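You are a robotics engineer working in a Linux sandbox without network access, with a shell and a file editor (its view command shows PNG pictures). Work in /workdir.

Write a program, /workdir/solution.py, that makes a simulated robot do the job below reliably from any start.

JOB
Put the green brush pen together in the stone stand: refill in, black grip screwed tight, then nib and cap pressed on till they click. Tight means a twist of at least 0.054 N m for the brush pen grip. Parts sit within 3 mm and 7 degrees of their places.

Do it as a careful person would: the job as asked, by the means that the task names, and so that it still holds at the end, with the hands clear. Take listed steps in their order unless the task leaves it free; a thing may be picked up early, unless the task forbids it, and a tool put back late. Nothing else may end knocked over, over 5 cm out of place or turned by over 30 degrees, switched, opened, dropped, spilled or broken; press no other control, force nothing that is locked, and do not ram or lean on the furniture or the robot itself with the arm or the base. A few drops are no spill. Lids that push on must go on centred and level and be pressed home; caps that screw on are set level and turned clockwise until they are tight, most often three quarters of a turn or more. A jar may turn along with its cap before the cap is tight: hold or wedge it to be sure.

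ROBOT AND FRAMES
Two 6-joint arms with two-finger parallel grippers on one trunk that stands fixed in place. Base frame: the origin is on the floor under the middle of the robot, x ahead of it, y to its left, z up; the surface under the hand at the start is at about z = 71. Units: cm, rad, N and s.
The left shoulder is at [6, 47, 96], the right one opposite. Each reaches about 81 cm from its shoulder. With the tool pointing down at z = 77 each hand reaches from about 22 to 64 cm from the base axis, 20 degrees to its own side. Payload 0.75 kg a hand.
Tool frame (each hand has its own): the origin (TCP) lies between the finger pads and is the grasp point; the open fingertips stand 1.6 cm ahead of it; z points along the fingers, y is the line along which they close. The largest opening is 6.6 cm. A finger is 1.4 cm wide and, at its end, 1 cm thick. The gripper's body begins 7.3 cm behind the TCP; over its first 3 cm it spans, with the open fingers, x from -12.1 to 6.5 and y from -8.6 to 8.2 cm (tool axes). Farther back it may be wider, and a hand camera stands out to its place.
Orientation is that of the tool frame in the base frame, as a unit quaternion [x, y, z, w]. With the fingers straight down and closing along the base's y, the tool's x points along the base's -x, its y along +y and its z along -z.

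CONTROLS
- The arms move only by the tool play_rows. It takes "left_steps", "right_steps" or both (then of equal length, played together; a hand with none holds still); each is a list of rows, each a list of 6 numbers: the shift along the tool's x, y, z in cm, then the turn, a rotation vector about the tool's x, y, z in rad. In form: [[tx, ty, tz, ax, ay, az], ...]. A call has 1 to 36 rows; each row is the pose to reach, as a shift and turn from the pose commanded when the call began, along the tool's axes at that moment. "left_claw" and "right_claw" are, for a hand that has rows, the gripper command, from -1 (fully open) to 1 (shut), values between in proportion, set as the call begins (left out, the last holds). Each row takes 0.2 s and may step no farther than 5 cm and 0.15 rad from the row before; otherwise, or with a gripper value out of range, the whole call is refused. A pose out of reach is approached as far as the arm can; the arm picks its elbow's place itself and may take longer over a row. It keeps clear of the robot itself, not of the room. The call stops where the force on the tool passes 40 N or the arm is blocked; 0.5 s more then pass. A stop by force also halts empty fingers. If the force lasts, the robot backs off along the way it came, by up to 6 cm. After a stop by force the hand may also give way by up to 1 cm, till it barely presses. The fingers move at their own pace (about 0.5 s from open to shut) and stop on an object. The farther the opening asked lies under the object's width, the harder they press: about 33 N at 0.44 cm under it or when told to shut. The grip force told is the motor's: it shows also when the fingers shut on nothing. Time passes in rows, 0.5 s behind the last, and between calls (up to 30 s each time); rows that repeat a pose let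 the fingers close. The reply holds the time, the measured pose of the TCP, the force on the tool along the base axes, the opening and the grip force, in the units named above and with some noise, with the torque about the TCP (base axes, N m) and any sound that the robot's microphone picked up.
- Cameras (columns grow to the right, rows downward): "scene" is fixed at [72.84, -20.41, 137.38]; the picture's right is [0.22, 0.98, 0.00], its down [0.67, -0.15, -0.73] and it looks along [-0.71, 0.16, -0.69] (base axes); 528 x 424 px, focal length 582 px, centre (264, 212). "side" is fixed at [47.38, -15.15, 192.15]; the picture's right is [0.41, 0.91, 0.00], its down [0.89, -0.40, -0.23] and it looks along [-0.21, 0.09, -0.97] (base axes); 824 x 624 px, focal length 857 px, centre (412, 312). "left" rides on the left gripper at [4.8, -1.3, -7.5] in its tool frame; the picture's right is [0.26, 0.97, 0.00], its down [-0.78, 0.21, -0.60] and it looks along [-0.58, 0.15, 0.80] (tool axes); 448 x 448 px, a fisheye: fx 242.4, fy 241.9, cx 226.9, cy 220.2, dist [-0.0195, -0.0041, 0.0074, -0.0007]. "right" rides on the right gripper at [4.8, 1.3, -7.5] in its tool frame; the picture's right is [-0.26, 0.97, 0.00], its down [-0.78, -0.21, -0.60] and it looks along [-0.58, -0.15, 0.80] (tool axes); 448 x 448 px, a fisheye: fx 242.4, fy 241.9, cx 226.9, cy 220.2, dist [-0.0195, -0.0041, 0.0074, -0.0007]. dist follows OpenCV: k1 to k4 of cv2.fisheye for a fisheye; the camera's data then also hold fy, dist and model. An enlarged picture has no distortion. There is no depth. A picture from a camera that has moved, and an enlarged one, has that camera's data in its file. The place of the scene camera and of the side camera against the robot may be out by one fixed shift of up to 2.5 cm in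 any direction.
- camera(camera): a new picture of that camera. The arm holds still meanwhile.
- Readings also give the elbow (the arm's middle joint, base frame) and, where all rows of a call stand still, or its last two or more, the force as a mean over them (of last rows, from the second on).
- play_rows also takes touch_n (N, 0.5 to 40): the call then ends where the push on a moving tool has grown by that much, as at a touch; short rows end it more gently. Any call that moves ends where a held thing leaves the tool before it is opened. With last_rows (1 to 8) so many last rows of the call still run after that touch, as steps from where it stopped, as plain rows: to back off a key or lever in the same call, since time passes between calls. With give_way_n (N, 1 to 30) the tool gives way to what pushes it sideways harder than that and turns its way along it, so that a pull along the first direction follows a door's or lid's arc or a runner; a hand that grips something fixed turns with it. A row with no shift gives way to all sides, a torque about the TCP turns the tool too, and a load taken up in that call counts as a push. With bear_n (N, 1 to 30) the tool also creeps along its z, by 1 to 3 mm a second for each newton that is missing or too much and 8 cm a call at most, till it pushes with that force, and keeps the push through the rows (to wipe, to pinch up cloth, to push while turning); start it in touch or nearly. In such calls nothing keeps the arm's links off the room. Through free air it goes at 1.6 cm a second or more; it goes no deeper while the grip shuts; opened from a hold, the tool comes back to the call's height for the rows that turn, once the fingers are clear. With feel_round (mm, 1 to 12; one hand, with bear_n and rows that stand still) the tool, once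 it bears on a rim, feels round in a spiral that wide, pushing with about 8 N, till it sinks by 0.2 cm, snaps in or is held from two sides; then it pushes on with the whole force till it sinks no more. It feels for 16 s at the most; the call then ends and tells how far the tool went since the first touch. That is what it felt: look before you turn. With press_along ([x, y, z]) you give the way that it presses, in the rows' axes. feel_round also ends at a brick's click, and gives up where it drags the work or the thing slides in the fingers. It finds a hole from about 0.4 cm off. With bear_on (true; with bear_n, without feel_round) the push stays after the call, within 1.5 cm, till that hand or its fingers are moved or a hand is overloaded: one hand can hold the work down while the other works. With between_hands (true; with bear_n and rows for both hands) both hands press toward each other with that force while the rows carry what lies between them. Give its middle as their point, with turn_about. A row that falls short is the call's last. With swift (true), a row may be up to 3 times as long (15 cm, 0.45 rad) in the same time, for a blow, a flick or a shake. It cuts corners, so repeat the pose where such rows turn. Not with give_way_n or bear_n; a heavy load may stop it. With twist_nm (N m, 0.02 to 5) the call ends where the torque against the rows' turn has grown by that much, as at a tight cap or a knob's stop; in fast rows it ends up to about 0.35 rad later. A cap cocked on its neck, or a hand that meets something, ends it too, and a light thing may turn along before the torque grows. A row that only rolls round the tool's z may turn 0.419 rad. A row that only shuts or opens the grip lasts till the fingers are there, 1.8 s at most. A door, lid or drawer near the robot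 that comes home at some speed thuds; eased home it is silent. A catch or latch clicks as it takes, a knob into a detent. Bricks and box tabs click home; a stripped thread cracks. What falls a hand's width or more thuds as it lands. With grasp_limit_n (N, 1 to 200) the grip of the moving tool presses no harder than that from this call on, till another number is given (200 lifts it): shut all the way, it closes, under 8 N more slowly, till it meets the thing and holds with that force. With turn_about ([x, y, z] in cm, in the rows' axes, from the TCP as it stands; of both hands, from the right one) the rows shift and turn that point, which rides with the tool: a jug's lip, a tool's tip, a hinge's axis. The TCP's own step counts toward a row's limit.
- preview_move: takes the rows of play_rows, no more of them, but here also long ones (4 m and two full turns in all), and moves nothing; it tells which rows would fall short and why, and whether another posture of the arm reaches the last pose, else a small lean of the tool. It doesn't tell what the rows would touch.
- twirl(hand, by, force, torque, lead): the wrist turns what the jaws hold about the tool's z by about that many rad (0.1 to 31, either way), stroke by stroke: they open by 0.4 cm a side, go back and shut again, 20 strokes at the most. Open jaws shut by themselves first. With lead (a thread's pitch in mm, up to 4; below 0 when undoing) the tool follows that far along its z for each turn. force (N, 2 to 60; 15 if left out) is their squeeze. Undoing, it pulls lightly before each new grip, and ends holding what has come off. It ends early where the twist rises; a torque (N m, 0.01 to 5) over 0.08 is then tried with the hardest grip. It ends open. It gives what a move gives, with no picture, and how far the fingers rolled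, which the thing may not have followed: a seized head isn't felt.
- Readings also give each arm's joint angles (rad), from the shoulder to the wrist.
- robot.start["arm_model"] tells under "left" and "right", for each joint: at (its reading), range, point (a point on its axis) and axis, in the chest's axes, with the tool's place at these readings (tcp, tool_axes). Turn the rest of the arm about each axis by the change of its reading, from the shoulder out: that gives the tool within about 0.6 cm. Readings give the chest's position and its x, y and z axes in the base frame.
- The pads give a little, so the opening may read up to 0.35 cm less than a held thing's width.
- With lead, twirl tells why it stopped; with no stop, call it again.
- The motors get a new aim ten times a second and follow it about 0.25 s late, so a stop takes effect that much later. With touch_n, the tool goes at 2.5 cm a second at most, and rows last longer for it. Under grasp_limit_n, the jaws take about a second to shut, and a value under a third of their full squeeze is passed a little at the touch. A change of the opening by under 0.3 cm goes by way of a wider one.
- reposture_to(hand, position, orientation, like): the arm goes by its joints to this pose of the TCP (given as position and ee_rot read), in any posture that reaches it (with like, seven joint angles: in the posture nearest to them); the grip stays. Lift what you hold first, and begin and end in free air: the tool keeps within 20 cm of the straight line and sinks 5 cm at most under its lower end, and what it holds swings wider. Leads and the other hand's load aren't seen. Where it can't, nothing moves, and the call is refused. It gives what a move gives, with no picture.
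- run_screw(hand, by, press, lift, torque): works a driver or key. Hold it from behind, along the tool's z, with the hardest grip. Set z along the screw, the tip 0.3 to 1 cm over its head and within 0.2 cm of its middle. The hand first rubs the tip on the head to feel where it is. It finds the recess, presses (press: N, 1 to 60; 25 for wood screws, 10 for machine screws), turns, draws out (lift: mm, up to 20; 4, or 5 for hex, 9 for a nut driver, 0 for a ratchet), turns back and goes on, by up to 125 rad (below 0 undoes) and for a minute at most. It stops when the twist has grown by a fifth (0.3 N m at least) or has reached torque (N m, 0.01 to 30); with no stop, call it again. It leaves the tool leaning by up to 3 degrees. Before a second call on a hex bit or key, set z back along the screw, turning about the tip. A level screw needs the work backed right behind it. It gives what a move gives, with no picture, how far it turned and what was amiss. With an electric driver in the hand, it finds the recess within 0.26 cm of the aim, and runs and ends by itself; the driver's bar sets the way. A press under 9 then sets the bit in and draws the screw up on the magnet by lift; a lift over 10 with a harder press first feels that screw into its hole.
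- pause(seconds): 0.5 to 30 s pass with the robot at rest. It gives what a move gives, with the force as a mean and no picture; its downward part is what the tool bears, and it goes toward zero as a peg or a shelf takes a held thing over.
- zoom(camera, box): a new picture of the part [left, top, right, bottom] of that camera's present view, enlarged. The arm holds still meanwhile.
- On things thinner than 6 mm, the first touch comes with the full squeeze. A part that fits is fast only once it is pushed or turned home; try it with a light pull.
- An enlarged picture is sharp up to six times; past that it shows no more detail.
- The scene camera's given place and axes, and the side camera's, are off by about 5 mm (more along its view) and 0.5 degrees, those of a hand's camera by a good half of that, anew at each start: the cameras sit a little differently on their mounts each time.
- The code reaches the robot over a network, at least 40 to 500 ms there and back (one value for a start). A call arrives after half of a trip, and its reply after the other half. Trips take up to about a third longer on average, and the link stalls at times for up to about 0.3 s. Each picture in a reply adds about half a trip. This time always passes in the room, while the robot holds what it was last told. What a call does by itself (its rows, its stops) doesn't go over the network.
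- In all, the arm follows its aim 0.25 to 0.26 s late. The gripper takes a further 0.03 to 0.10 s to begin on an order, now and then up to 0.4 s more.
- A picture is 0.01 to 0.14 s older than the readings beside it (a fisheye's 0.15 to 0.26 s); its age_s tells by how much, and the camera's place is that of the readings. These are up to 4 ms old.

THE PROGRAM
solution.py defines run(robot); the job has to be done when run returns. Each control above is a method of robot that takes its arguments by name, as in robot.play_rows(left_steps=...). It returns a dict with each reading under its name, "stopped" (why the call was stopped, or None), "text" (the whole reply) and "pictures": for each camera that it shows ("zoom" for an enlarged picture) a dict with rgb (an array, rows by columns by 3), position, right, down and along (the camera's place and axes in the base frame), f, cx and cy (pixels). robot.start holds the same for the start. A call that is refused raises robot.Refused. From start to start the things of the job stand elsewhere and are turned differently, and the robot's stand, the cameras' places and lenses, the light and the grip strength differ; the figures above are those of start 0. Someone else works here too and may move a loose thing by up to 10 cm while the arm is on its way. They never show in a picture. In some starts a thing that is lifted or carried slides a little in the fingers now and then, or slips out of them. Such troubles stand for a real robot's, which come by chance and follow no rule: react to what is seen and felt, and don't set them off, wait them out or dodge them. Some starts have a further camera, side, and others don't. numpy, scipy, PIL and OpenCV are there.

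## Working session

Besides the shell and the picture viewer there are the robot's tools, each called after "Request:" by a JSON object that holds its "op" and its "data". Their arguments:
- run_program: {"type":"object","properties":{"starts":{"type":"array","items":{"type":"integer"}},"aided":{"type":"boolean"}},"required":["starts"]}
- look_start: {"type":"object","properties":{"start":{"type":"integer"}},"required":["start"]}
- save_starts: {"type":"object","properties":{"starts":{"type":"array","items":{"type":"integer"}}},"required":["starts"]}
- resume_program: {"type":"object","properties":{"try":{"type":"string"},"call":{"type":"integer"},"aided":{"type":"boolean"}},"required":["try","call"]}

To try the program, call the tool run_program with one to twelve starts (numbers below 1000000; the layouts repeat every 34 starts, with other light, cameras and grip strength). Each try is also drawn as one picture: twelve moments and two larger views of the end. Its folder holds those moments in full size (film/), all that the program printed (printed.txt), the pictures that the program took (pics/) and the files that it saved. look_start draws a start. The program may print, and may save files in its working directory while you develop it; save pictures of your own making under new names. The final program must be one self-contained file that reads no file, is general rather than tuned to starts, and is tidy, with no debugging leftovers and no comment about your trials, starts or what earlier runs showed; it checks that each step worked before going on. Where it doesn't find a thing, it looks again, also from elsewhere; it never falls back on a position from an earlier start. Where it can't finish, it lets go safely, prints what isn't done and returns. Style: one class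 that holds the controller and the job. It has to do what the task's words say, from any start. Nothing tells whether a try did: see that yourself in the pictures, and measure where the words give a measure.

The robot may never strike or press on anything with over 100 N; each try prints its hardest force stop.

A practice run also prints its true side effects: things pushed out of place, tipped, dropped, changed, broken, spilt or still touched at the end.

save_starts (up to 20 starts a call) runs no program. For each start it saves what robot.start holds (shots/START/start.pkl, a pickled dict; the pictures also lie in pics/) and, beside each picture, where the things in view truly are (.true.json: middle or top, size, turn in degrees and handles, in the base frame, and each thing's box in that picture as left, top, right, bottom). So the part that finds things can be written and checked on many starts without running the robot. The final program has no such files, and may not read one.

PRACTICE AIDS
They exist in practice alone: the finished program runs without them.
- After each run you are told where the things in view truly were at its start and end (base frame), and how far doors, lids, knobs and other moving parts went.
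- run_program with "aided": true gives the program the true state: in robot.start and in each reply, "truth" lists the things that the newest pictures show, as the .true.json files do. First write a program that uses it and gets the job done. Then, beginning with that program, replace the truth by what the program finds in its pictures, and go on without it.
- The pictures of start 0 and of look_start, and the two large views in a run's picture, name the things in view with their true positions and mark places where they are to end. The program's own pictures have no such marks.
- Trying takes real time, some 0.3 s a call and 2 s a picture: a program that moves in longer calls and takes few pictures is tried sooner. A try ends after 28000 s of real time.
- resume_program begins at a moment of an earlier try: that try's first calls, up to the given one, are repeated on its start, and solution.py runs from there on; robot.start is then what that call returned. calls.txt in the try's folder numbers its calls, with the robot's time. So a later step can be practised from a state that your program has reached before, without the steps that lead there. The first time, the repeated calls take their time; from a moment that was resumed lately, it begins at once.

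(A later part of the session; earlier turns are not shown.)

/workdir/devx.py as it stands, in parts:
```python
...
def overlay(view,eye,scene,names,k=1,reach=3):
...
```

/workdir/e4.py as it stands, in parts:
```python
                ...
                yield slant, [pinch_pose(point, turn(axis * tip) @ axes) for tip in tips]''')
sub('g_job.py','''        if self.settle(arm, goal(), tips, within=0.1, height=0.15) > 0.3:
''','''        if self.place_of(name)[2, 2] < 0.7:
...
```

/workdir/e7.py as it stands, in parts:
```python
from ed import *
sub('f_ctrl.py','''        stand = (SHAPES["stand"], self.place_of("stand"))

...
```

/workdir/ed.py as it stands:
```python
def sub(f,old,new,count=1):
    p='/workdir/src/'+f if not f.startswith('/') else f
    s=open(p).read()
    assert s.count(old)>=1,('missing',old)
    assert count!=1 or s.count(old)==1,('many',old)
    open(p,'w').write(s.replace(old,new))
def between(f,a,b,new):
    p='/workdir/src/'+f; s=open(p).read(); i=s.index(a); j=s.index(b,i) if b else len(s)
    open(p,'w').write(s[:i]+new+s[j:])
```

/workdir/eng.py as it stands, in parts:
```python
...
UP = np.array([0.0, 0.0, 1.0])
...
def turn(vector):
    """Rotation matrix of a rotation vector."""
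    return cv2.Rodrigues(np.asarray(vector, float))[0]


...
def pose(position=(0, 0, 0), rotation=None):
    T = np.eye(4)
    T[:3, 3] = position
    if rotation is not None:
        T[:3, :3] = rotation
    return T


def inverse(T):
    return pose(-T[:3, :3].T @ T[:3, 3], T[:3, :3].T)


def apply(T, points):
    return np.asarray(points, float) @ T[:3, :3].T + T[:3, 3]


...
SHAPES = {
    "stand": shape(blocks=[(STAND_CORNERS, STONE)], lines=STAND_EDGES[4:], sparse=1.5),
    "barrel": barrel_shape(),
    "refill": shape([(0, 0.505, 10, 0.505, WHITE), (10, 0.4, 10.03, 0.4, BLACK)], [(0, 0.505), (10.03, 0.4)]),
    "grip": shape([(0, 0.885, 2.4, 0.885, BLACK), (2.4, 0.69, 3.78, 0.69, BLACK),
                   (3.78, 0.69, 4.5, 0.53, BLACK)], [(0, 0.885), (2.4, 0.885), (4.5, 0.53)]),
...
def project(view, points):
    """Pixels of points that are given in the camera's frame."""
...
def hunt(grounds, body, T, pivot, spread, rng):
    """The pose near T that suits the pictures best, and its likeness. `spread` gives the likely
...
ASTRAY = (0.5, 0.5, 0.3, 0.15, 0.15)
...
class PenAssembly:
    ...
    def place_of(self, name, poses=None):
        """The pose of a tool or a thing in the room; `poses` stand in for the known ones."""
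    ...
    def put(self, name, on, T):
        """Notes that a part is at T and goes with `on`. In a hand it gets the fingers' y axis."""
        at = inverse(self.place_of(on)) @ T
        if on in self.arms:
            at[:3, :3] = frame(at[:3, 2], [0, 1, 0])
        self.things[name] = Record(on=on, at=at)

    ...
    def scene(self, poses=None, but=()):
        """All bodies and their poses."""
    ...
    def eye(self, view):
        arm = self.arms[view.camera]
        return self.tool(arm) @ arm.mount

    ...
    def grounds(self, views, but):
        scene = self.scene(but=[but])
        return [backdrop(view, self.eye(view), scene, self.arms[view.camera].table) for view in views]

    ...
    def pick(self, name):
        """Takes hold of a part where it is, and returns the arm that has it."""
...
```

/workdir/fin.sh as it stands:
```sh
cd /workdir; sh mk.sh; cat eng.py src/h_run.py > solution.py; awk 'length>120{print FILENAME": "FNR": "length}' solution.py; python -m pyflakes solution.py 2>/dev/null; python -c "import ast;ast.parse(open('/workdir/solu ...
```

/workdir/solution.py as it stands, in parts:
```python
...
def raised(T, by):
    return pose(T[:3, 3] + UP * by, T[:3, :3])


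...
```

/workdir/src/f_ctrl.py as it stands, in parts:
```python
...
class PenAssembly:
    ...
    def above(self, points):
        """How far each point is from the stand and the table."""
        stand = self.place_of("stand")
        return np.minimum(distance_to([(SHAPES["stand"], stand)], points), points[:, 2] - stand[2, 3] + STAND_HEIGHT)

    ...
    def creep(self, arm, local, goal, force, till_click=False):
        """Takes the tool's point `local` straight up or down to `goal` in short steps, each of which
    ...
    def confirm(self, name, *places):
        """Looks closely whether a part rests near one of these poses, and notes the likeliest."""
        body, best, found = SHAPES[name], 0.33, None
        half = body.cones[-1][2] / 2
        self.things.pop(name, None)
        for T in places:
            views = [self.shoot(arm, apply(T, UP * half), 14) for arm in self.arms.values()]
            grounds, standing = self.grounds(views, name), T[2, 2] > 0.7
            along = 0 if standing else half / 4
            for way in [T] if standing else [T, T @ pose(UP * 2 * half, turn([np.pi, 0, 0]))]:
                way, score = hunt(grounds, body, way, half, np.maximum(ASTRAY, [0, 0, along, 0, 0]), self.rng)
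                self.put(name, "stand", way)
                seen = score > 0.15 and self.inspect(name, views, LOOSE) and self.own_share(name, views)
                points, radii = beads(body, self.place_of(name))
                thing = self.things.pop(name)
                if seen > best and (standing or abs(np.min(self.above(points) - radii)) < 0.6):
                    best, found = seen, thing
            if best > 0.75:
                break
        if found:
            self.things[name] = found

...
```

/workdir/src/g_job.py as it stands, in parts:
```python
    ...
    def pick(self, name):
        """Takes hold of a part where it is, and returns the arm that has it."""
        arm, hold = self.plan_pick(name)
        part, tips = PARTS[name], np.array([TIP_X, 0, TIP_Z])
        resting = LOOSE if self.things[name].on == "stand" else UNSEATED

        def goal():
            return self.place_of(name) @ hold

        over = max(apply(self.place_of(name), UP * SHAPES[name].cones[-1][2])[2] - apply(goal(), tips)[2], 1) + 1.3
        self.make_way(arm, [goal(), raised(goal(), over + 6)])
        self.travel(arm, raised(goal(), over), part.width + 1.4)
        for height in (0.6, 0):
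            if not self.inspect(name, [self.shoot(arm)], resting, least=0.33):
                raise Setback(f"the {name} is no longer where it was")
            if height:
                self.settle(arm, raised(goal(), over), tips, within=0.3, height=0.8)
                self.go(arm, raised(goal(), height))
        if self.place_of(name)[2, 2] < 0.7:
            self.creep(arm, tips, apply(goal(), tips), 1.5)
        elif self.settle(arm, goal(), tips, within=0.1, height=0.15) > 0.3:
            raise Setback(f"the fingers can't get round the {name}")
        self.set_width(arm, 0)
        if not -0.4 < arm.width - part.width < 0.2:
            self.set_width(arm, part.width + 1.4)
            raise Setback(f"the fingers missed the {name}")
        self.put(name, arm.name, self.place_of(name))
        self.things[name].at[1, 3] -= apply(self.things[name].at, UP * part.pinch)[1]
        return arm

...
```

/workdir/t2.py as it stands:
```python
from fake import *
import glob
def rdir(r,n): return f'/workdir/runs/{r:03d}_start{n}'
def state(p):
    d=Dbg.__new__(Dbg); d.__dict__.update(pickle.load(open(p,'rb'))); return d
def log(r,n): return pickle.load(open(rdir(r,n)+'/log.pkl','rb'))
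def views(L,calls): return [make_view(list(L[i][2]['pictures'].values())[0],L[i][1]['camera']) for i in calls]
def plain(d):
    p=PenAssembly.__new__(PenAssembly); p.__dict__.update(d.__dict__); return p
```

Request:
{"op": "resume_program", "data": {"try": "027_start3034", "call": 60, "aided": true}}

```text
start 3034: the program ran to its end; ended at 244 s after 15 calls; force stops 0; side effects: none; picture: runs/028_start3034/film.png
truly, at the start (base frame, cm): ink refill middle [34.0, 7.6, 78.2], turned -90.0 degrees; brush pen grip middle [34.0, -7.0, 77.1], turned -90.0 degrees; brush nib middle [34.0, 3.0, 76.3], turned -90.0 degrees; green brush pen cap middle [34.0, -11.6, 77.4], turned -90.0 degrees; brush pen barrel middle [34.0, -2.0, 77.4], turned -90.0 degrees; stone pen stand middle [32.0, -2.0, 73.3], turned -90.0 degrees; long double marker cap middle [60.2, -21.7, 71.6], turned 81.0 degrees; thick black marker middle [63.2, -19.7, 71.8], turned -97.0 degrees; sponge middle [57.0, 14.0, 72.6]
truly, at the end (base frame, cm): ink refill middle [28.9, -4.6, 75.5], turned 172.0 degrees; brush pen grip middle [34.0, -7.0, 77.1], turned -90.0 degrees; brush nib middle [34.0, 3.0, 76.3], turned -90.0 degrees; green brush pen cap middle [34.0, -11.6, 77.4], turned -90.0 degrees; brush pen barrel middle [34.0, -2.0, 77.4], turned -90.0 degrees; stone pen stand middle [32.0, -2.0, 73.3], turned -90.0 degrees; left table drawer middle [39.1, -22.0, 61.2], slid to 0.0 (shut 0.0, open 28.0); grey rollerball pen middle [63.4, -13.5, 71.5], turned -92.0 degrees; olive gel pen middle [63.3, -17.1, 71.4], turned -94.0 degrees; thick black marker middle [63.2, -19.7, 71.8], turned -97.0 degrees; sponge middle [57.0, 14.0, 72.6]; grey twin-tip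 pen middle [63.7, -24.5, 71.4], turned -100.0 degrees; peach gel pen middle [64.6, -23.5, 71.5], turned -99.0 degrees; frosted gel pen middle [60.0, -32.0, 71.4], turned -97.0 degrees; white gel pen middle [58.6, -34.4, 71.4], turned -90.0 degrees; black sign pen middle [65.7, -26.2, 71.5], turned -99.0 degrees
truly, parts that move: left table drawer slides from 0 (shut) to 280 (open) mm: 0 at the start, 0 to 0 on the way, 0 at the end; broad pen nib turns from 0 (shut) to 2 (open) degrees: 0 at the start, 0 to 0 on the way, 0 at the end
/workdir/runs/027_start3034/st/60survey.pkl
67 >> own_share refill .. -> 0.759 cpu 0.0 cl      TRUE [-5.  -2.6 -0.1] 90 EST [-5.15 -2.95  0.21]
67 >> own_share refill .. -> 0.67 cpu 0.0 clo      TRUE [-5.  -2.6 -0.1] 90 EST [-5.08 -1.73  0.06] <run_path>.Setback: the fingers missed the refill
```

Request:
{"op": "resume_program", "data": {"try": "027_start3011", "call": 40, "aided": true}}

```text
start 3011: the program ran to its end; ended at 187 s after 19 calls; force stops 0; side effects: bp ink is still touched; picture: runs/029_start3011/film.png
truly, at the start (base frame, cm): ink refill middle [44.0, -2.4, 78.2], turned -90.0 degrees; brush pen grip middle [44.0, -17.0, 77.1], turned -90.0 degrees; brush nib middle [44.0, -7.0, 76.3], turned -90.0 degrees; green brush pen cap middle [44.0, -21.6, 77.4], turned -90.0 degrees; brush pen barrel middle [44.0, -12.0, 77.4], turned -90.0 degrees; stone pen stand middle [42.0, -12.0, 73.3], turned -90.0 degrees; sponge middle [67.0, 4.0, 72.6]; short grey twin marker cap middle [66.0, -47.6, 72.1], turned 92.0 degrees; long double marker cap middle [70.2, -31.7, 71.6], turned 81.0 degrees; white gel pen middle [68.6, -44.4, 71.4], turned -90.0 degrees; frosted gel pen middle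 [70.0, -41.9, 71.4], turned -97.0 degrees; blue gel pen middle [69.0, -48.6, 71.9], turned -89.0 degrees; thick black marker middle [73.2, -29.7, 71.8], turned -97.0 degrees; left table drawer middle [49.2, -32.0, 61.2], slid to 0.0 (shut 0.0, open 28.0); short black twin marker cap middle [65.8, -51.8, 71.4], turned 90.0 degrees; black charcoal pencil middle [70.8, -45.9, 71.4], turned -88.0 degrees
truly, at the end (base frame, cm): ink refill middle [38.2, -7.2, 79.4], turned -29.0 degrees; brush pen grip middle [44.0, -17.0, 77.1], turned -90.0 degrees; brush nib middle [44.0, -7.0, 76.3], turned -90.0 degrees; green brush pen cap middle [44.0, -21.6, 77.4], turned -90.0 degrees; brush pen barrel middle [44.0, -12.0, 77.4], turned -90.0 degrees; stone pen stand middle [42.0, -12.0, 73.3], turned -90.0 degrees; left table drawer middle [49.2, -32.0, 61.2], slid to 0.0 (shut 0.0, open 28.0); sponge middle [67.0, 4.0, 72.6]; grey rollerball pen middle [73.4, -23.5, 71.5], turned -92.0 degrees; long double marker cap middle [70.2, -31.7, 71.6], turned 81.0 degrees; olive gel pen middle [73.3, -27.1, 71.4], turned -94.0 degrees; thick black marker middle [73.2, -29.7, 71.8], turned -97.0 degrees; grey twin-tip pen middle [73.7, -34.4, 71.4], turned -100.0 degrees; peach gel pen middle [74.6, -33.5, 71.5], turned -99.0 degrees
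truly, parts that move: left table drawer slides from 0 (shut) to 280 (open) mm: 0 at the start, 0 to 0 on the way, 0 at the end
/workdir/runs/027_start3011/st/40survey.pkl
48 >> own_share refill .. -> 0.743 cpu 0.0 cl      TRUE [-6.1  4.8  0.5] 90 EST [-6.03  4.86  0.53]
48 >> own_share refill .. -> 0.79 cpu 0.0 clo      TRUE [-6.1  4.8  0.5] 90 EST [-6.1   4.73  0.54] OK
```

```bash
cd /workdir; cat > t10.py <<'EOF'
from t2 import *
ims=[]
for r,n,c in((28,3034,67),(29,3011,48)):
    L=log(r,n); z=[i for i,x in enumerate(L) if x[0]=='zoom']; vs=views(L,z[2:4])
    p=plain(state(rdir(r,n)+f'/st/{c}pick.pkl')); T=p.place_of('refill'); del p.things['refill']; g=p.grounds(vs,'refill'); b=SHAPES['refill']
    for way in (T,T@pose(UP*10.03,turn([np.pi,0,0]))):
        w,sc=hunt(g,b,way,5,np.maximum(ASTRAY,[0,0,1.25,0,0]),p.rng); print(n,'score %.2f'%sc,apply(inverse(p.place_of('stand'))@w,UP*5))
    p.put('refill','stand',T); sc=p.scene()
    for v in vs:
        im=overlay(v,p.eye(v),sc,['refill']); cv2.circle(im,tuple(project(v,apply(inverse(p.eye(v))@T,UP*10)).astype(int)),22,(255,255,0),1); ims.append(cv2.resize(im,(350,350)))
cv2.imwrite('v/t.png',np.hstack(ims)[...,::-1])
EOF
python t10.py
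```

```text
3034 score 0.92 [-5.18 -3.    0.4 ]
3034 score 0.91 [-5.04 -1.8   0.08]
3011 score 0.94 [-6.17  4.61  0.55]
3011 score 0.83 [-6.04  4.92  0.78]
```

View /workdir/v/t.png

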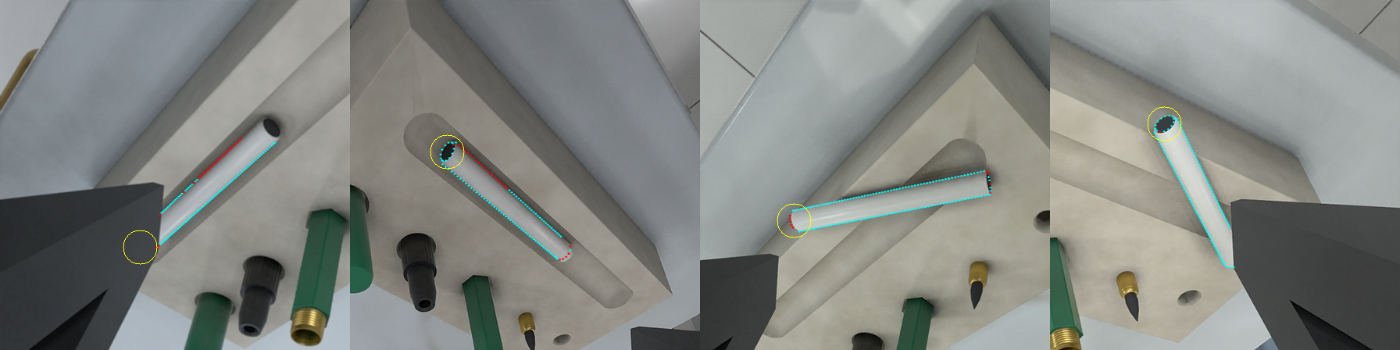

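```bash
cd /workdir; cat > e8.py <<'EOF'
from ed import *
sub('f_ctrl.py','(standing or abs(np.min(self.above(points) - radii)) < 0.6)','(standing or -0.8 < np.min(self.above(points) - radii) < 0.5)')
sub('g_job.py','self.creep(arm, tips, apply(goal(), tips), 1.5)','self.creep(arm, tips, apply(raised(goal(), -0.3), tips), 1.5)')
EOF
python e8.py; sh fin.sh; cp solution.py old/solution_030.py; rm -rf old/src_030; cp -r src old/src_030; sed -n '/def own_share/,/# -* planning/p' solution.py; grep -n "print(" solution.py | cut -c1-140
```

```text
 1699 10771 87215 solution.py
    def own_share(self, name, views):
        """The share of a part's edges that are seen, less those that might be the stand's."""
        lines = apply(self.place_of("stand"), np.vstack([np.linspace(a, b, 200) for a, b in STAND_EDGES]))
        seen = []
        for view in views:
            edges = visible_edges(view, self.eye(view), self.scene(), [name])
            if len(edges.owner):
                at, weight = find_edges(view, edges, 2)
                away = KDTree(project(view, apply(inverse(self.eye(view)), lines))).query(edges.pixels)[0]
                seen += list((weight > 0.3) & (np.abs(at) < 1.2) & (away > 4))
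        return sum(seen) / max(len(seen), 1)

    def confirm(self, name, *places):
        """Looks closely whether a part rests near one of these poses, and notes the likeliest."""
        body, best, found = SHAPES[name], 0.33, None
        half = body.cones[-1][2] / 2
        self.things.pop(name, None)
        for T in places:
            views = [self.shoot(arm, apply(T, UP * half), 14) for arm in self.arms.values()]
            grounds, standing = self.grounds(views, name), T[2, 2] > 0.7
            along = 0 if standing else half / 4
            for way in [T] if standing else [T, T @ pose(UP * 2 * half, turn([np.pi, 0, 0]))]:
                way, score = hunt(grounds, body, way, half, np.maximum(ASTRAY, [0, 0, along, 0, 0]), self.rng)
                self.put(name, "stand", way)
                seen = score > 0.15 and self.inspect(name, views, LOOSE) and self.own_share(name, views)
                points, radii = beads(body, self.place_of(name))
                thing = self.things.pop(name)
                if seen > best and (standing or -0.8 < np.min(self.above(points) - radii) < 0.5):
                    best, found = seen, thing
            if best > 0.75:
                break
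        if found:
            self.things[name] = found

    def search(self, name, views, middle, reach):
        """Looks for a part anywhere near `middle`, and then closely at the likeliest places."""
        body, grounds = SHAPES[name], self.grounds(views, name)

        def likeliest(places, count):
            found = [hunt(grounds, body, T, body.cones[-1][2] / 2, ASTRAY, self.rng) for T in places]
            return sorted(found, key=lambda place: -place[1])[:count]

        standing, lying = self.resting_places(name, middle, reach)
        astray = (likeliest(best_places(grounds, body, *standing, 4), 2)
                  + likeliest(best_places(grounds, body, *lying, 8), 4))
        home = likeliest([self.place_of("stand") @ pose(PARTS[name].hole)], 1)
        self.confirm(name, *[T for T, score in home + sorted(astray, key=lambda place: -place[1]) if score > 0.15])

    # ------------------------------------------------------------ planning
1556:        print(f"The {name} is in its place" + (", with a click." if self.clicked else "."))
1665:        print(f"The grip is screwed down and holds against {TIGHT} N m.")
1686:        print("Not done: " + ", ".join(text for text, _ in steps) if steps else "The brush pen is put together.")
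1694:                print(f"Setback in {text}: {reason}")
```

```bash
cd /workdir; python -c "
import numpy as np,glob
used={int(d.split('start')[-1]) for d in glob.glob('runs/*_start*')}
g=np.random.default_rng(77)
for L in ([0,1,2,4,8,6,11,15,10,3,14,9],[13,7,5,17,21,22,18,29,25,33,26,1]):
    s=[int(34*g.integers(200,29000)+l) for l in L]; print(s,set(s)&used)"; grep -c "Dbg\|pickle\|open(" solution.py
```

```text
[65314, 776357, 628288, 546486, 785680, 245588, 853853, 334303, 955036, 318855, 356946, 388833] set()
[326515, 791425, 190337, 95727, 899083, 372662, 212892, 781689, 721165, 749699, 730040, 598197] set()
0
```

Request:
{"op": "run_program", "data": {"starts": [65314,776357,628288,546486,785680,245588,853853,334303,955036,318855,356946,388833]}}

```text
start 65314: the program ran to its end; ended at 684 s after 281 calls; force stops 0; side effects: none; picture: runs/030_start65314/film.png
truly, at the start (base frame, cm): ink refill middle [39.0, 2.6, 78.2], turned -90.0 degrees; brush pen grip middle [34.0, -15.8, 77.7], turned -72.0 degrees; brush nib middle [39.0, -2.0, 76.3], turned -90.0 degrees; green brush pen cap middle [39.0, -16.6, 77.4], turned -90.0 degrees; brush pen barrel middle [39.0, -7.0, 77.4], turned -90.0 degrees; stone pen stand middle [37.0, -7.0, 73.3], turned -90.0 degrees; sponge middle [62.0, 9.0, 72.6]; long double marker cap middle [65.2, -26.7, 71.6], turned 81.0 degrees
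truly, at the end (base frame, cm): ink refill middle [39.0, -7.0, 78.1], turned -98.0 degrees; brush pen grip middle [39.0, -7.0, 83.2], turned 7.0 degrees; brush nib middle [39.0, -7.0, 86.2], turned -48.0 degrees; green brush pen cap middle [39.0, -7.0, 86.2], turned -141.0 degrees; brush pen barrel middle [39.0, -7.0, 77.4], turned -90.0 degrees; stone pen stand middle [37.0, -7.0, 73.3], turned -90.0 degrees; left table drawer middle [44.1, -27.0, 61.2], slid to 0.0 (shut 0.0, open 28.0); sponge middle [62.0, 9.0, 72.6]; long double marker cap middle [65.2, -26.7, 71.6], turned 81.0 degrees
truly, parts that move: left table drawer slides from 0 (shut) to 280 (open) mm: 0 at the start, 0 to 0 on the way, 0 at the end; pen button slides from 0 (shut) to 5 (open) mm: -0 at the start, -0 to -0 on the way, -0 at the end; broad pen nib turns from 0 (shut) to 2 (open) degrees: 0 at the start, 0 to 0 on the way, 0 at the end
The refill is in its place.
The grip is in its place.
The grip is screwed down and holds against 0.07 N m.
The nib is in its place, with a click.
The cap is in its place, with a click.
The brush pen is put together.

start 776357: the program ran to its end; ended at 753 s after 296 calls; force stops 0; side effects: none; picture: runs/030_start776357/film.png
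truly, at the start (base frame, cm): ink refill middle [34.0, 17.6, 78.2], turned -90.0 degrees; brush pen grip middle [31.2, 5.7, 76.5], turned 87.0 degrees; brush nib middle [34.0, 13.0, 76.3], turned -90.0 degrees; green brush pen cap middle [34.0, -1.6, 77.4], turned -90.0 degrees; brush pen barrel middle [34.0, 8.0, 77.4], turned -90.0 degrees; stone pen stand middle [32.0, 8.0, 73.3], turned -90.0 degrees; broad pen nib middle [57.6, -13.4, 71.4], turned to 0.0 degrees (shut 0.0, open 2.0); long double marker cap middle [60.2, -11.7, 71.6], turned 81.0 degrees; left table drawer middle [39.1, -12.0, 61.2], slid to 0.0 (shut 0.0, open 28.0); thick black marker middle [63.2, -9.7, 71.8], turned -97.0 degrees; olive gel pen middle [63.3, -7.1, 71.4], turned -94.0 degrees; grey rollerball pen middle [63.4, -3.5, 71.5], turned -92.0 degrees; grey twin-tip pen middle [63.7, -14.5, 71.4], turned -100.0 degrees; frosted gel pen middle [60.0, -22.0, 71.4], turned -97.0 degrees; white gel pen middle [58.6, -24.4, 71.4], turned -90.0 degrees; peach gel pen middle [64.6, -13.5, 71.5], turned -99.0 degrees
truly, at the end (base frame, cm): ink refill middle [34.0, 8.0, 78.1], turned -123.0 degrees; brush pen grip middle [34.0, 8.0, 83.2], turned 39.0 degrees; brush nib middle [34.0, 8.0, 86.2], turned -34.0 degrees; green brush pen cap middle [34.0, 8.0, 86.2], turned -86.0 degrees; brush pen barrel middle [34.0, 8.0, 77.4], turned -90.0 degrees; stone pen stand middle [32.0, 8.0, 73.3], turned -90.0 degrees; left table drawer middle [39.1, -12.0, 61.2], slid to 0.0 (shut 0.0, open 28.0); broad pen nib middle [57.6, -13.4, 71.4], turned to 0.0 degrees (shut 0.0, open 2.0); sponge middle [57.0, 24.0, 72.6]; long double marker cap middle [60.2, -11.7, 71.6], turned 81.0 degrees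; short red twin marker cap middle [55.8, -27.0, 71.4], turned 92.0 degrees; short grey twin marker cap middle [56.0, -27.7, 72.1], turned 92.0 degrees; white gel pen middle [58.6, -24.4, 71.4], turned -90.0 degrees; frosted gel pen middle [60.0, -22.0, 71.4], turned -97.0 degrees; thick black marker middle [63.2, -9.7, 71.8], turned -97.0 degrees; olive gel pen middle [63.3, -7.1, 71.4], turned -94.0 degrees
truly, parts that move: broad pen nib turns from 0 (shut) to 2 (open) degrees: 0 at the start, 0 to 0 on the way, 0 at the end; left table drawer slides from 0 (shut) to 280 (open) mm: 0 at the start, 0 to 0 on the way, 0 at the end
The refill is in its place.
The grip is in its place.
The grip is screwed down and holds against 0.07 N m.
The nib is in its place, with a click.
The cap is in its place, with a click.
The brush pen is put together.

start 628288: the program ran to its end; ended at 697 s after 281 calls; force stops 0; side effects: none; picture: runs/030_start628288/film.png
truly, at the start (base frame, cm): ink refill middle [34.0, 2.6, 78.2], turned -90.0 degrees; brush pen grip middle [28.9, -11.2, 77.7], turned 91.0 degrees; brush nib middle [34.0, -2.0, 76.3], turned -90.0 degrees; green brush pen cap middle [34.0, -16.6, 77.4], turned -90.0 degrees; brush pen barrel middle [34.0, -7.0, 77.4], turned -90.0 degrees; stone pen stand middle [32.0, -7.0, 73.3], turned -90.0 degrees; sponge middle [57.0, 9.0, 72.6]; long double marker cap middle [60.2, -26.7, 71.6], turned 81.0 degrees; short grey twin marker cap middle [56.0, -42.6, 72.1], turned 92.0 degrees; white gel pen middle [58.6, -39.4, 71.4], turned -90.0 degrees; frosted gel pen middle [60.0, -36.9, 71.4], turned -97.0 degrees; dried-out brown marker middle [68.7, 14.6, 71.7], turned -90.0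 degrees; thick black marker middle [63.2, -24.7, 71.8], turned -97.0 degrees; blue gel pen middle [59.0, -43.6, 71.9], turned -89.0 degrees; grey twin-tip pen middle [63.7, -29.4, 71.4], turned -100.0 degrees; red gel pen middle [59.3, -43.0, 71.4], turned -88.0 degrees
truly, at the end (base frame, cm): ink refill middle [34.0, -7.0, 78.1], turned -95.0 degrees; brush pen grip middle [34.0, -7.0, 83.2], turned 156.0 degrees; brush nib middle [34.0, -7.0, 86.2], turned -61.0 degrees; green brush pen cap middle [34.0, -7.0, 86.2], turned -155.0 degrees; brush pen barrel middle [34.0, -7.0, 77.4], turned -90.0 degrees; stone pen stand middle [32.0, -7.0, 73.3], turned -90.0 degrees; left table drawer middle [39.2, -27.0, 61.2], slid to 0.0 (shut 0.0, open 28.0); sponge middle [57.0, 9.0, 72.6]; long double marker cap middle [60.2, -26.7, 71.6], turned 81.0 degrees; short red twin marker cap middle [55.8, -42.0, 71.4], turned 92.0 degrees; short grey twin marker cap middle [56.0, -42.6, 72.1], turned 92.0 degrees; white gel pen middle [58.6, -39.4, 71.4], turned -90.0 degrees; thick black marker middle [63.2, -24.7, 71.8], turned -97.0 degrees; frosted gel pen middle [60.0, -36.9, 71.4], turned -97.0 degrees; olive gel pen middle [63.3, -22.1, 71.4], turned -94.0 degrees
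truly, parts that move: left table drawer slides from 0 (shut) to 280 (open) mm: 0 at the start, 0 to 0 on the way, 0 at the end; broad pen nib turns from 0 (shut) to 2 (open) degrees: 0 at the start, 0 to 0 on the way, 0 at the end
The refill is in its place.
The grip is in its place.
The grip is screwed down and holds against 0.07 N m.
The nib is in its place, with a click.
The cap is in its place, with a click.
The brush pen is put together.

start 546486: the program ran to its end; ended at 750 s after 288 calls; force stops 0; side effects: none; picture: runs/030_start546486/film.png
truly, at the start (base frame, cm): ink refill middle [34.0, 2.6, 78.2], turned -90.0 degrees; brush pen grip middle [28.9, -9.8, 77.7], turned 71.0 degrees; brush nib middle [34.0, -2.0, 76.3], turned -90.0 degrees; green brush pen cap middle [34.0, -16.6, 77.4], turned -90.0 degrees; brush pen barrel middle [34.0, -7.0, 77.4], turned -90.0 degrees; stone pen stand middle [32.0, -7.0, 73.3], turned -90.0 degrees; short grey twin marker cap middle [56.0, -42.6, 72.1], turned 92.0 degrees; short red twin marker cap middle [55.8, -42.0, 71.4], turned 92.0 degrees; white gel pen middle [58.6, -39.4, 71.4], turned -90.0 degrees; frosted gel pen middle [60.0, -36.9, 71.4], turned -97.0 degrees; short fine liner cap middle [55.6, -44.9, 71.4], turned 90.0 degrees; blue gel pen middle [59.0, -43.6, 71.9], turned -89.0 degrees; long double marker cap middle [60.2, -26.7, 71.6], turned 81.0 degrees; red gel pen middle [59.3, -43.0, 71.4], turned -88.0 degrees; short black twin marker cap middle [55.8, -46.8, 71.4], turned 90.0 degrees; black charcoal pencil middle [60.8, -40.9, 71.4], turned -88.0 degrees
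truly, at the end (base frame, cm): ink refill middle [34.0, -7.0, 78.1], turned -94.0 degrees; brush pen grip middle [34.0, -7.0, 83.2], turned 25.0 degrees; brush nib middle [34.0, -7.0, 86.2], turned -67.0 degrees; green brush pen cap middle [34.0, -7.0, 86.2], turned -145.0 degrees; brush pen barrel middle [34.0, -7.0, 77.4], turned -90.0 degrees; stone pen stand middle [32.0, -7.0, 73.3], turned -90.0 degrees; left table drawer middle [39.2, -27.0, 61.2], slid to 0.0 (shut 0.0, open 28.0); sponge middle [57.0, 9.0, 72.6]; long double marker cap middle [60.2, -26.7, 71.6], turned 81.0 degrees; short red twin marker cap middle [55.8, -42.0, 71.4], turned 92.0 degrees; short grey twin marker cap middle [56.0, -42.6, 72.1], turned 92.0 degrees; white gel pen middle [58.6, -39.4, 71.4], turned -90.0 degrees; thick black marker middle [63.2, -24.7, 71.8], turned -97.0 degrees; frosted gel pen middle [60.0, -36.9, 71.4], turned -97.0 degrees; olive gel pen middle [63.3, -22.1, 71.4], turned -94.0 degrees
truly, parts that move: left table drawer slides from 0 (shut) to 280 (open) mm: 0 at the start, 0 to 0 on the way, 0 at the end; broad pen nib turns from 0 (shut) to 2 (open) degrees: 0 at the start, 0 to 0 on the way, 0 at the end
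The refill is in its place.
The grip is in its place.
The grip is screwed down and holds against 0.07 N m.
The nib is in its place, with a click.
The cap is in its place, with a click.
The brush pen is put together.

start 785680: the program ran to its end; ended at 680 s after 289 calls; force stops 0; side effects: none; picture: runs/030_start785680/film.png
truly, at the start (base frame, cm): ink refill middle [34.0, 7.6, 78.2], turned -90.0 degrees; brush pen grip middle [34.0, -7.0, 77.1], turned -90.0 degrees; brush nib middle [34.0, 3.0, 76.3], turned -90.0 degrees; green brush pen cap middle [34.0, -11.6, 77.4], turned -90.0 degrees; brush pen barrel middle [34.0, -2.0, 77.4], turned -90.0 degrees; stone pen stand middle [32.0, -2.0, 73.3], turned -90.0 degrees; sponge middle [57.0, 14.0, 72.6]; dried-out brown marker middle [68.7, 19.6, 71.7], turned -90.0 degrees
truly, at the end (base frame, cm): ink refill middle [33.9, -2.0, 78.1], turned -55.0 degrees; brush pen grip middle [34.0, -2.0, 83.2], turned -120.0 degrees; brush nib middle [34.0, -2.0, 86.2], turned -50.0 degrees; green brush pen cap middle [34.0, -2.0, 86.2], turned -143.0 degrees; brush pen barrel middle [34.0, -2.0, 77.4], turned -90.0 degrees; stone pen stand middle [32.0, -2.0, 73.3], turned -90.0 degrees; left table drawer middle [39.2, -22.0, 61.2], slid to 0.0 (shut 0.0, open 28.0); sponge middle [57.0, 14.0, 72.6]; long double marker cap middle [60.2, -21.7, 71.6], turned 81.0 degrees; short red twin marker cap middle [55.8, -37.0, 71.4], turned 92.0 degrees; short grey twin marker cap middle [56.0, -37.6, 72.1], turned 92.0 degrees; white gel pen middle [58.6, -34.4, 71.4], turned -90.0 degrees; thick black marker middle [63.2, -19.7, 71.8], turned -97.0 degrees; frosted gel pen middle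 [60.0, -31.9, 71.4], turned -97.0 degrees; olive gel pen middle [63.3, -17.1, 71.4], turned -94.0 degrees; grey rollerball pen middle [63.4, -13.5, 71.5], turned -92.0 degrees
truly, parts that move: left table drawer slides from 0 (shut) to 280 (open) mm: 0 at the start, 0 to 0 on the way, 0 at the end; broad pen nib turns from 0 (shut) to 2 (open) degrees: 0 at the start, 0 to 0 on the way, 0 at the end; pen button slides from 0 (shut) to 5 (open) mm: -0 at the start, -0 to -0 on the way, -0 at the end
The refill is in its place.
The grip is in its place.
The grip is screwed down and holds against 0.07 N m.
The nib is in its place, with a click.
The cap is in its place, with a click.
The brush pen is put together.

start 245588: the program ran to its end; ended at 701 s after 290 calls; force stops 0; side effects: none; picture: runs/030_start245588/film.png
truly, at the start (base frame, cm): ink refill middle [39.0, -2.4, 78.2], turned -90.0 degrees; brush pen grip middle [39.0, -17.0, 77.1], turned -90.0 degrees; brush nib middle [39.0, -7.0, 76.3], turned -90.0 degrees; green brush pen cap middle [39.0, -21.6, 77.4], turned -90.0 degrees; brush pen barrel middle [39.0, -12.0, 77.4], turned -90.0 degrees; stone pen stand middle [37.0, -12.0, 73.3], turned -90.0 degrees; sponge middle [62.0, 4.0, 72.6]
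truly, at the end (base frame, cm): ink refill middle [38.9, -12.0, 78.1], turned -103.0 degrees; brush pen grip middle [39.0, -12.0, 83.2], turned -133.0 degrees; brush nib middle [39.0, -12.0, 86.2], turned -61.0 degrees; green brush pen cap middle [39.0, -12.0, 86.2], turned -161.0 degrees; brush pen barrel middle [39.0, -12.0, 77.4], turned -90.0 degrees; stone pen stand middle [37.0, -12.0, 73.3], turned -90.0 degrees; left table drawer middle [44.1, -32.0, 61.2], slid to 0.0 (shut 0.0, open 28.0); sponge middle [62.0, 4.0, 72.6]; long double marker cap middle [65.2, -31.7, 71.6], turned 81.0 degrees
truly, parts that move: left table drawer slides from 0 (shut) to 280 (open) mm: 0 at the start, 0 to 0 on the way, 0 at the end; pen button slides from 0 (shut) to 5 (open) mm: -0 at the start, -0 to -0 on the way, -0 at the end; broad pen nib turns from 0 (shut) to 2 (open) degrees: 0 at the start, 0 to 0 on the way, 0 at the end
The refill is in its place.
The grip is in its place.
The grip is screwed down and holds against 0.07 N m.
The nib is in its place, with a click.
The cap is in its place, with a click.
The brush pen is put together.

start 853853: the program ran to its end; ended at 672 s after 283 calls; force stops 0; side effects: none; picture: runs/030_start853853/film.png
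truly, at the start (base frame, cm): ink refill middle [39.0, 7.6, 78.2], turned -90.0 degrees; brush pen grip middle [39.0, -7.0, 77.1], turned -90.0 degrees; brush nib middle [39.0, 3.0, 76.3], turned -90.0 degrees; green brush pen cap middle [39.0, -11.6, 77.4], turned -90.0 degrees; brush pen barrel middle [39.0, -2.0, 77.4], turned -90.0 degrees; stone pen stand middle [37.0, -2.0, 73.3], turned -90.0 degrees; broad pen nib middle [62.6, -23.4, 71.4], turned to 0.0 degrees (shut 0.0, open 2.0); short grey twin marker cap middle [61.0, -37.6, 72.1], turned 92.0 degrees; long double marker cap middle [65.2, -21.7, 71.6], turned 81.0 degrees; short red twin marker cap middle [60.8, -37.0, 71.4], turned 92.0 degrees; white gel pen middle [63.6, -34.4, 71.4], turned -90.0 degrees; left table drawer middle [44.2, -22.0, 61.2], slid to 0.0 (shut 0.0, open 28.0); frosted gel pen middle [65.0, -31.9, 71.4], turned -97.0 degrees; short fine liner cap middle [60.6, -39.9, 71.4], turned 90.0 degrees; sponge middle [62.0, 14.0, 72.6]; thick black marker middle [68.2, -19.7, 71.8], turned -97.0 degrees
truly, at the end (base frame, cm): ink refill middle [38.9, -2.0, 78.1], turned -149.0 degrees; brush pen grip middle [39.0, -2.0, 83.2], turned -128.0 degrees; brush nib middle [39.0, -2.0, 86.2], turned -53.0 degrees; green brush pen cap middle [39.0, -2.0, 86.2], turned -128.0 degrees; brush pen barrel middle [39.0, -2.0, 77.4], turned -90.0 degrees; stone pen stand middle [37.0, -2.0, 73.3], turned -90.0 degrees; left table drawer middle [44.2, -22.0, 61.2], slid to 0.0 (shut 0.0, open 28.0); sponge middle [62.0, 14.0, 72.6]; broad pen nib middle [62.6, -23.4, 71.4], turned to 0.0 degrees (shut 0.0, open 2.0); long double marker cap middle [65.2, -21.7, 71.6], turned 81.0 degrees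; short red twin marker cap middle [60.8, -37.0, 71.4], turned 92.0 degrees; short grey twin marker cap middle [61.0, -37.6, 72.1], turned 92.0 degrees; white gel pen middle [63.6, -34.4, 71.4], turned -90.0 degrees
truly, parts that move: broad pen nib turns from 0 (shut) to 2 (open) degrees: 0 at the start, 0 to 0 on the way, 0 at the end; left table drawer slides from 0 (shut) to 280 (open) mm: 0 at the start, 0 to 0 on the way, 0 at the end; pen button slides from 0 (shut) to 5 (open) mm: -0 at the start, -0 to -0 on the way, -0 at the end
The refill is in its place.
The grip is in its place.
The grip is screwed down and holds against 0.07 N m.
The nib is in its place, with a click.
The cap is in its place, with a click.
The brush pen is put together.

start 334303: the program ran to its end; ended at 742 s after 280 calls; force stops 0; side effects: none; picture: runs/030_start334303/film.png
truly, at the start (base frame, cm): ink refill middle [39.0, 12.6, 78.2], turned -90.0 degrees; brush pen grip middle [39.0, -2.0, 77.1], turned -90.0 degrees; brush nib middle [39.0, 8.0, 76.3], turned -90.0 degrees; green brush pen cap middle [39.0, -6.6, 77.4], turned -90.0 degrees; brush pen barrel middle [39.0, 3.0, 77.4], turned -90.0 degrees; stone pen stand middle [37.0, 3.0, 73.3], turned -90.0 degrees; left table drawer middle [44.1, -17.0, 61.2], slid to 0.0 (shut 0.0, open 28.0); sponge middle [62.0, 19.0, 72.6]; long double marker cap middle [65.2, -16.7, 71.6], turned 81.0 degrees; thick black marker middle [68.2, -14.7, 71.8], turned -97.0 degrees; olive gel pen middle [68.3, -12.1, 71.4], turned -94.0 degrees; grey rollerball pen middle [68.4, -8.5, 71.5], turned -92.0 degrees; white gel pen middle [63.6, -29.4, 71.4], turned -90.0 degrees; frosted gel pen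 middle [65.0, -27.0, 71.4], turned -97.0 degrees; short red twin marker cap middle [60.8, -32.0, 71.4], turned 92.0 degrees; short grey twin marker cap middle [61.0, -32.7, 72.1], turned 92.0 degrees
truly, at the end (base frame, cm): ink refill middle [39.0, 3.0, 78.1], turned -127.0 degrees; brush pen grip middle [39.0, 3.0, 83.2], turned -118.0 degrees; brush nib middle [39.0, 3.0, 86.2], turned -16.0 degrees; green brush pen cap middle [39.0, 3.0, 86.2], turned -156.0 degrees; brush pen barrel middle [39.0, 3.0, 77.4], turned -90.0 degrees; stone pen stand middle [37.0, 3.0, 73.3], turned -90.0 degrees; left table drawer middle [44.1, -17.0, 61.2], slid to 0.0 (shut 0.0, open 28.0); sponge middle [62.0, 19.0, 72.6]; long double marker cap middle [65.2, -16.7, 71.6], turned 81.0 degrees; short red twin marker cap middle [60.8, -32.0, 71.4], turned 92.0 degrees; short grey twin marker cap middle [61.0, -32.7, 72.1], turned 92.0 degrees; white gel pen middle [63.6, -29.4, 71.4], turned -90.0 degrees; thick black marker middle [68.2, -14.7, 71.8], turned -97.0 degrees; frosted gel pen middle [65.0, -27.0, 71.4], turned -97.0 degrees; olive gel pen middle [68.3, -12.1, 71.4], turned -94.0 degrees; grey rollerball pen middle [68.4, -8.5, 71.5], turned -92.0 degrees
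truly, parts that move: left table drawer slides from 0 (shut) to 280 (open) mm: 0 at the start, 0 to 0 on the way, 0 at the end; broad pen nib turns from 0 (shut) to 2 (open) degrees: 0 at the start, 0 to 0 on the way, 0 at the end; pen button slides from 0 (shut) to 5 (open) mm: -0 at the start, -0 to -0 on the way, -0 at the end
The refill is in its place.
The grip is in its place.
The grip is screwed down and holds against 0.07 N m.
The nib is in its place, with a click.
The cap is in its place, with a click.
The brush pen is put together.

start 955036: the program ran to its end; ended at 840 s after 288 calls; force stops 0; side effects: none; picture: runs/030_start955036/film.png
truly, at the start (base frame, cm): ink refill middle [44.0, -2.4, 78.2], turned -90.0 degrees; brush pen grip middle [44.0, -17.0, 77.1], turned -90.0 degrees; brush nib middle [44.0, -7.0, 76.3], turned -90.0 degrees; green brush pen cap middle [44.0, -21.6, 77.4], turned -90.0 degrees; brush pen barrel middle [44.0, -12.0, 77.4], turned -90.0 degrees; stone pen stand middle [42.0, -12.0, 73.3], turned -90.0 degrees; left table drawer middle [49.1, -32.0, 61.2], slid to 0.0 (shut 0.0, open 28.0); long double marker cap middle [70.2, -31.7, 71.6], turned 81.0 degrees; short grey twin marker cap middle [65.9, -47.7, 72.1], turned 92.0 degrees; short red twin marker cap middle [65.8, -47.0, 71.4], turned 92.0 degrees; white gel pen middle [68.6, -44.4, 71.4], turned -90.0 degrees; frosted gel pen middle [70.0, -42.0, 71.4], turned -97.0 degrees; thick black marker middle [73.2, -29.7, 71.8], turned -97.0 degrees; olive gel pen middle [73.3, -27.1, 71.4], turned -94.0 degrees; blue gel pen middle [69.0, -48.6, 71.9], turned -89.0 degrees; grey twin-tip pen middle [73.7, -34.5, 71.4], turned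 -100.0 degrees
truly, at the end (base frame, cm): ink refill middle [44.0, -12.0, 78.1], turned -89.0 degrees; brush pen grip middle [44.0, -12.0, 83.2], turned -163.0 degrees; brush nib middle [44.0, -12.0, 86.2], turned -64.0 degrees; green brush pen cap middle [44.0, -12.0, 86.2], turned -140.0 degrees; brush pen barrel middle [44.0, -12.0, 77.4], turned -90.0 degrees; stone pen stand middle [42.0, -12.0, 73.3], turned -90.0 degrees; sponge middle [67.0, 4.0, 72.6]; left table drawer middle [49.1, -32.0, 61.2], slid to 0.0 (shut 0.0, open 28.0)
truly, parts that move: left table drawer slides from 0 (shut) to 280 (open) mm: 0 at the start, 0 to 0 on the way, 0 at the end; pen button slides from 0 (shut) to 5 (open) mm: -0 at the start, -0 to -0 on the way, -0 at the end; broad pen nib turns from 0 (shut) to 2 (open) degrees: 0 at the start, 0 to 0 on the way, 0 at the end
The refill is in its place.
The grip is in its place.
The grip is screwed down and holds against 0.07 N m.
The nib is in its place, with a click.
The cap is in its place, with a click.
The brush pen is put together.

start 318855: the program ran to its end; ended at 752 s after 284 calls; force stops 0; side effects: none; picture: runs/030_start318855/film.png
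truly, at the start (base frame, cm): ink refill middle [44.0, 2.6, 78.2], turned -90.0 degrees; brush pen grip middle [44.0, -12.0, 77.1], turned -90.0 degrees; brush nib middle [44.0, -2.0, 76.3], turned -90.0 degrees; green brush pen cap middle [44.0, -16.6, 77.4], turned -90.0 degrees; brush pen barrel middle [44.0, -7.0, 77.4], turned -90.0 degrees; stone pen stand middle [42.0, -7.0, 73.3], turned -90.0 degrees; sponge middle [67.0, 9.0, 72.6]; left table drawer middle [49.2, -27.0, 61.2], slid to 0.0 (shut 0.0, open 28.0); broad pen nib middle [67.6, -28.4, 71.4], turned to 0.0 degrees (shut 0.0, open 2.0)
truly, at the end (base frame, cm): ink refill middle [43.9, -7.1, 78.1], turned -81.0 degrees; brush pen grip middle [44.0, -7.0, 83.2], turned -135.0 degrees; brush nib middle [44.0, -7.0, 86.2], turned 19.0 degrees; green brush pen cap middle [44.0, -7.0, 86.2], turned -140.0 degrees; brush pen barrel middle [44.0, -7.0, 77.4], turned -90.0 degrees; stone pen stand middle [42.0, -7.0, 73.3], turned -90.0 degrees; left table drawer middle [49.2, -27.0, 61.2], slid to 0.0 (shut 0.0, open 28.0); sponge middle [67.0, 9.0, 72.6]; broad pen nib middle [67.6, -28.4, 71.4], turned to 0.0 degrees (shut 0.0, open 2.0); long double marker cap middle [70.2, -26.7, 71.6], turned 81.0 degrees
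truly, parts that move: left table drawer slides from 0 (shut) to 280 (open) mm: 0 at the start, 0 to 0 on the way, 0 at the end; broad pen nib turns from 0 (shut) to 2 (open) degrees: 0 at the start, 0 to 0 on the way, 0 at the end; pen button slides from 0 (shut) to 5 (open) mm: -0 at the start, -0 to -0 on the way, -0 at the end
The refill is in its place.
The grip is in its place.
The grip is screwed down and holds against 0.07 N m.
The nib is in its place, with a click.
The cap is in its place, with a click.
The brush pen is put together.

start 356946: the program ran to its end; ended at 711 s after 273 calls; force stops 0; side effects: none; picture: runs/030_start356946/film.png
truly, at the start (base frame, cm): ink refill middle [44.0, 17.6, 78.2], turned -90.0 degrees; brush pen grip middle [44.0, 3.0, 77.1], turned -90.0 degrees; brush nib middle [44.0, 13.0, 76.3], turned -90.0 degrees; green brush pen cap middle [44.0, -1.6, 77.4], turned -90.0 degrees; brush pen barrel middle [44.0, 8.0, 77.4], turned -90.0 degrees; stone pen stand middle [42.0, 8.0, 73.3], turned -90.0 degrees; sponge middle [67.0, 24.0, 72.6]; left table drawer middle [49.2, -12.0, 61.2], slid to 0.0 (shut 0.0, open 28.0); broad pen nib middle [67.6, -13.4, 71.4], turned to 0.0 degrees (shut 0.0, open 2.0); long double marker cap middle [70.2, -11.7, 71.6], turned 81.0 degrees
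truly, at the end (base frame, cm): ink refill middle [44.0, 8.0, 78.1], turned -122.0 degrees; brush pen grip middle [44.0, 8.0, 83.2], turned -8.0 degrees; brush nib middle [44.0, 8.0, 86.2], turned -77.0 degrees; green brush pen cap middle [44.0, 8.0, 86.2], turned -67.0 degrees; brush pen barrel middle [44.0, 8.0, 77.4], turned -90.0 degrees; stone pen stand middle [42.0, 8.0, 73.3], turned -90.0 degrees; left table drawer middle [49.2, -12.0, 61.2], slid to 0.0 (shut 0.0, open 28.0); broad pen nib middle [67.6, -13.4, 71.4], turned to 0.0 degrees (shut 0.0, open 2.0); sponge middle [67.0, 24.0, 72.6]; long double marker cap middle [70.2, -11.7, 71.6], turned 81.0 degrees; short red twin marker cap middle [65.8, -27.0, 71.4], turned 92.0 degrees; short grey twin marker cap middle [66.0, -27.6, 72.1], turned 92.0 degrees; white gel pen middle [68.6, -24.4, 71.4], turned -90.0 degrees; thick black marker middle [73.2, -9.7, 71.8], turned -97.0 degrees; frosted gel pen middle [70.0, -21.9, 71.4], turned -97.0 degrees; olive gel pen middle [73.3, -7.1, 71.4], turned -94.0 degrees
truly, parts that move: left table drawer slides from 0 (shut) to 280 (open) mm: 0 at the start, 0 to 0 on the way, 0 at the end; broad pen nib turns from 0 (shut) to 2 (open) degrees: 0 at the start, 0 to 0 on the way, 0 at the end
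The refill is in its place.
The grip is in its place.
The grip is screwed down and holds against 0.07 N m.
The nib is in its place, with a click.
The cap is in its place, with a click.
The brush pen is put together.

start 388833: the program ran to its end; ended at 851 s after 342 calls; force stops 0; side effects: none; picture: runs/030_start388833/film.png
truly, at the start (base frame, cm): ink refill middle [49.0, 7.6, 78.2], turned -90.0 degrees; brush pen grip middle [49.0, -7.0, 77.1], turned -90.0 degrees; brush nib middle [49.0, 3.0, 76.3], turned -90.0 degrees; green brush pen cap middle [49.0, -11.6, 77.4], turned -90.0 degrees; brush pen barrel middle [49.0, -2.0, 77.4], turned -90.0 degrees; stone pen stand middle [47.0, -2.0, 73.3], turned -90.0 degrees
truly, at the end (base frame, cm): ink refill middle [49.0, -2.0, 78.1], turned -148.0 degrees; brush pen grip middle [49.0, -2.0, 83.2], turned -134.0 degrees; brush nib middle [49.0, -2.0, 86.2], turned -35.0 degrees; green brush pen cap middle [49.0, -2.0, 86.2], turned -141.0 degrees; brush pen barrel middle [49.0, -2.0, 77.4], turned -90.0 degrees; stone pen stand middle [47.0, -2.0, 73.3], turned -90.0 degrees; left table drawer middle [54.2, -22.0, 61.2], slid to 0.0 (shut 0.0, open 28.0); sponge middle [72.0, 14.0, 72.6]
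truly, parts that move: left table drawer slides from 0 (shut) to 280 (open) mm: 0 at the start, 0 to 0 on the way, 0 at the end; broad pen nib turns from 0 (shut) to 2 (open) degrees: 0 at the start, 0 to 0 on the way, 0 at the end; pen button slides from 0 (shut) to 5 (open) mm: -0 at the start, -0 to -0 on the way, -0 at the end
The refill is in its place.
The grip is in its place.
The grip is screwed down and holds against 0.07 N m.
The nib is in its place, with a click.
The cap is in its place, with a click.
The brush pen is put together.
```

```bash
cd /workdir && cmp solution.py old/solution_030.py && echo same && python3 -m py_compile solution.py && wc solution.py && ls runs | tail -15 && grep -n "open(\|truth\|pickle\|imwrite\|np.save" solution.py | head
```

```text
same
 1699 10771 87215 solution.py
027_start3042
028_start3034
029_start3011
030_start245588
030_start318855
030_start334303
030_start356946
030_start388833
030_start546486
030_start628288
030_start65314
030_start776357
030_start785680
030_start853853
030_start955036
```

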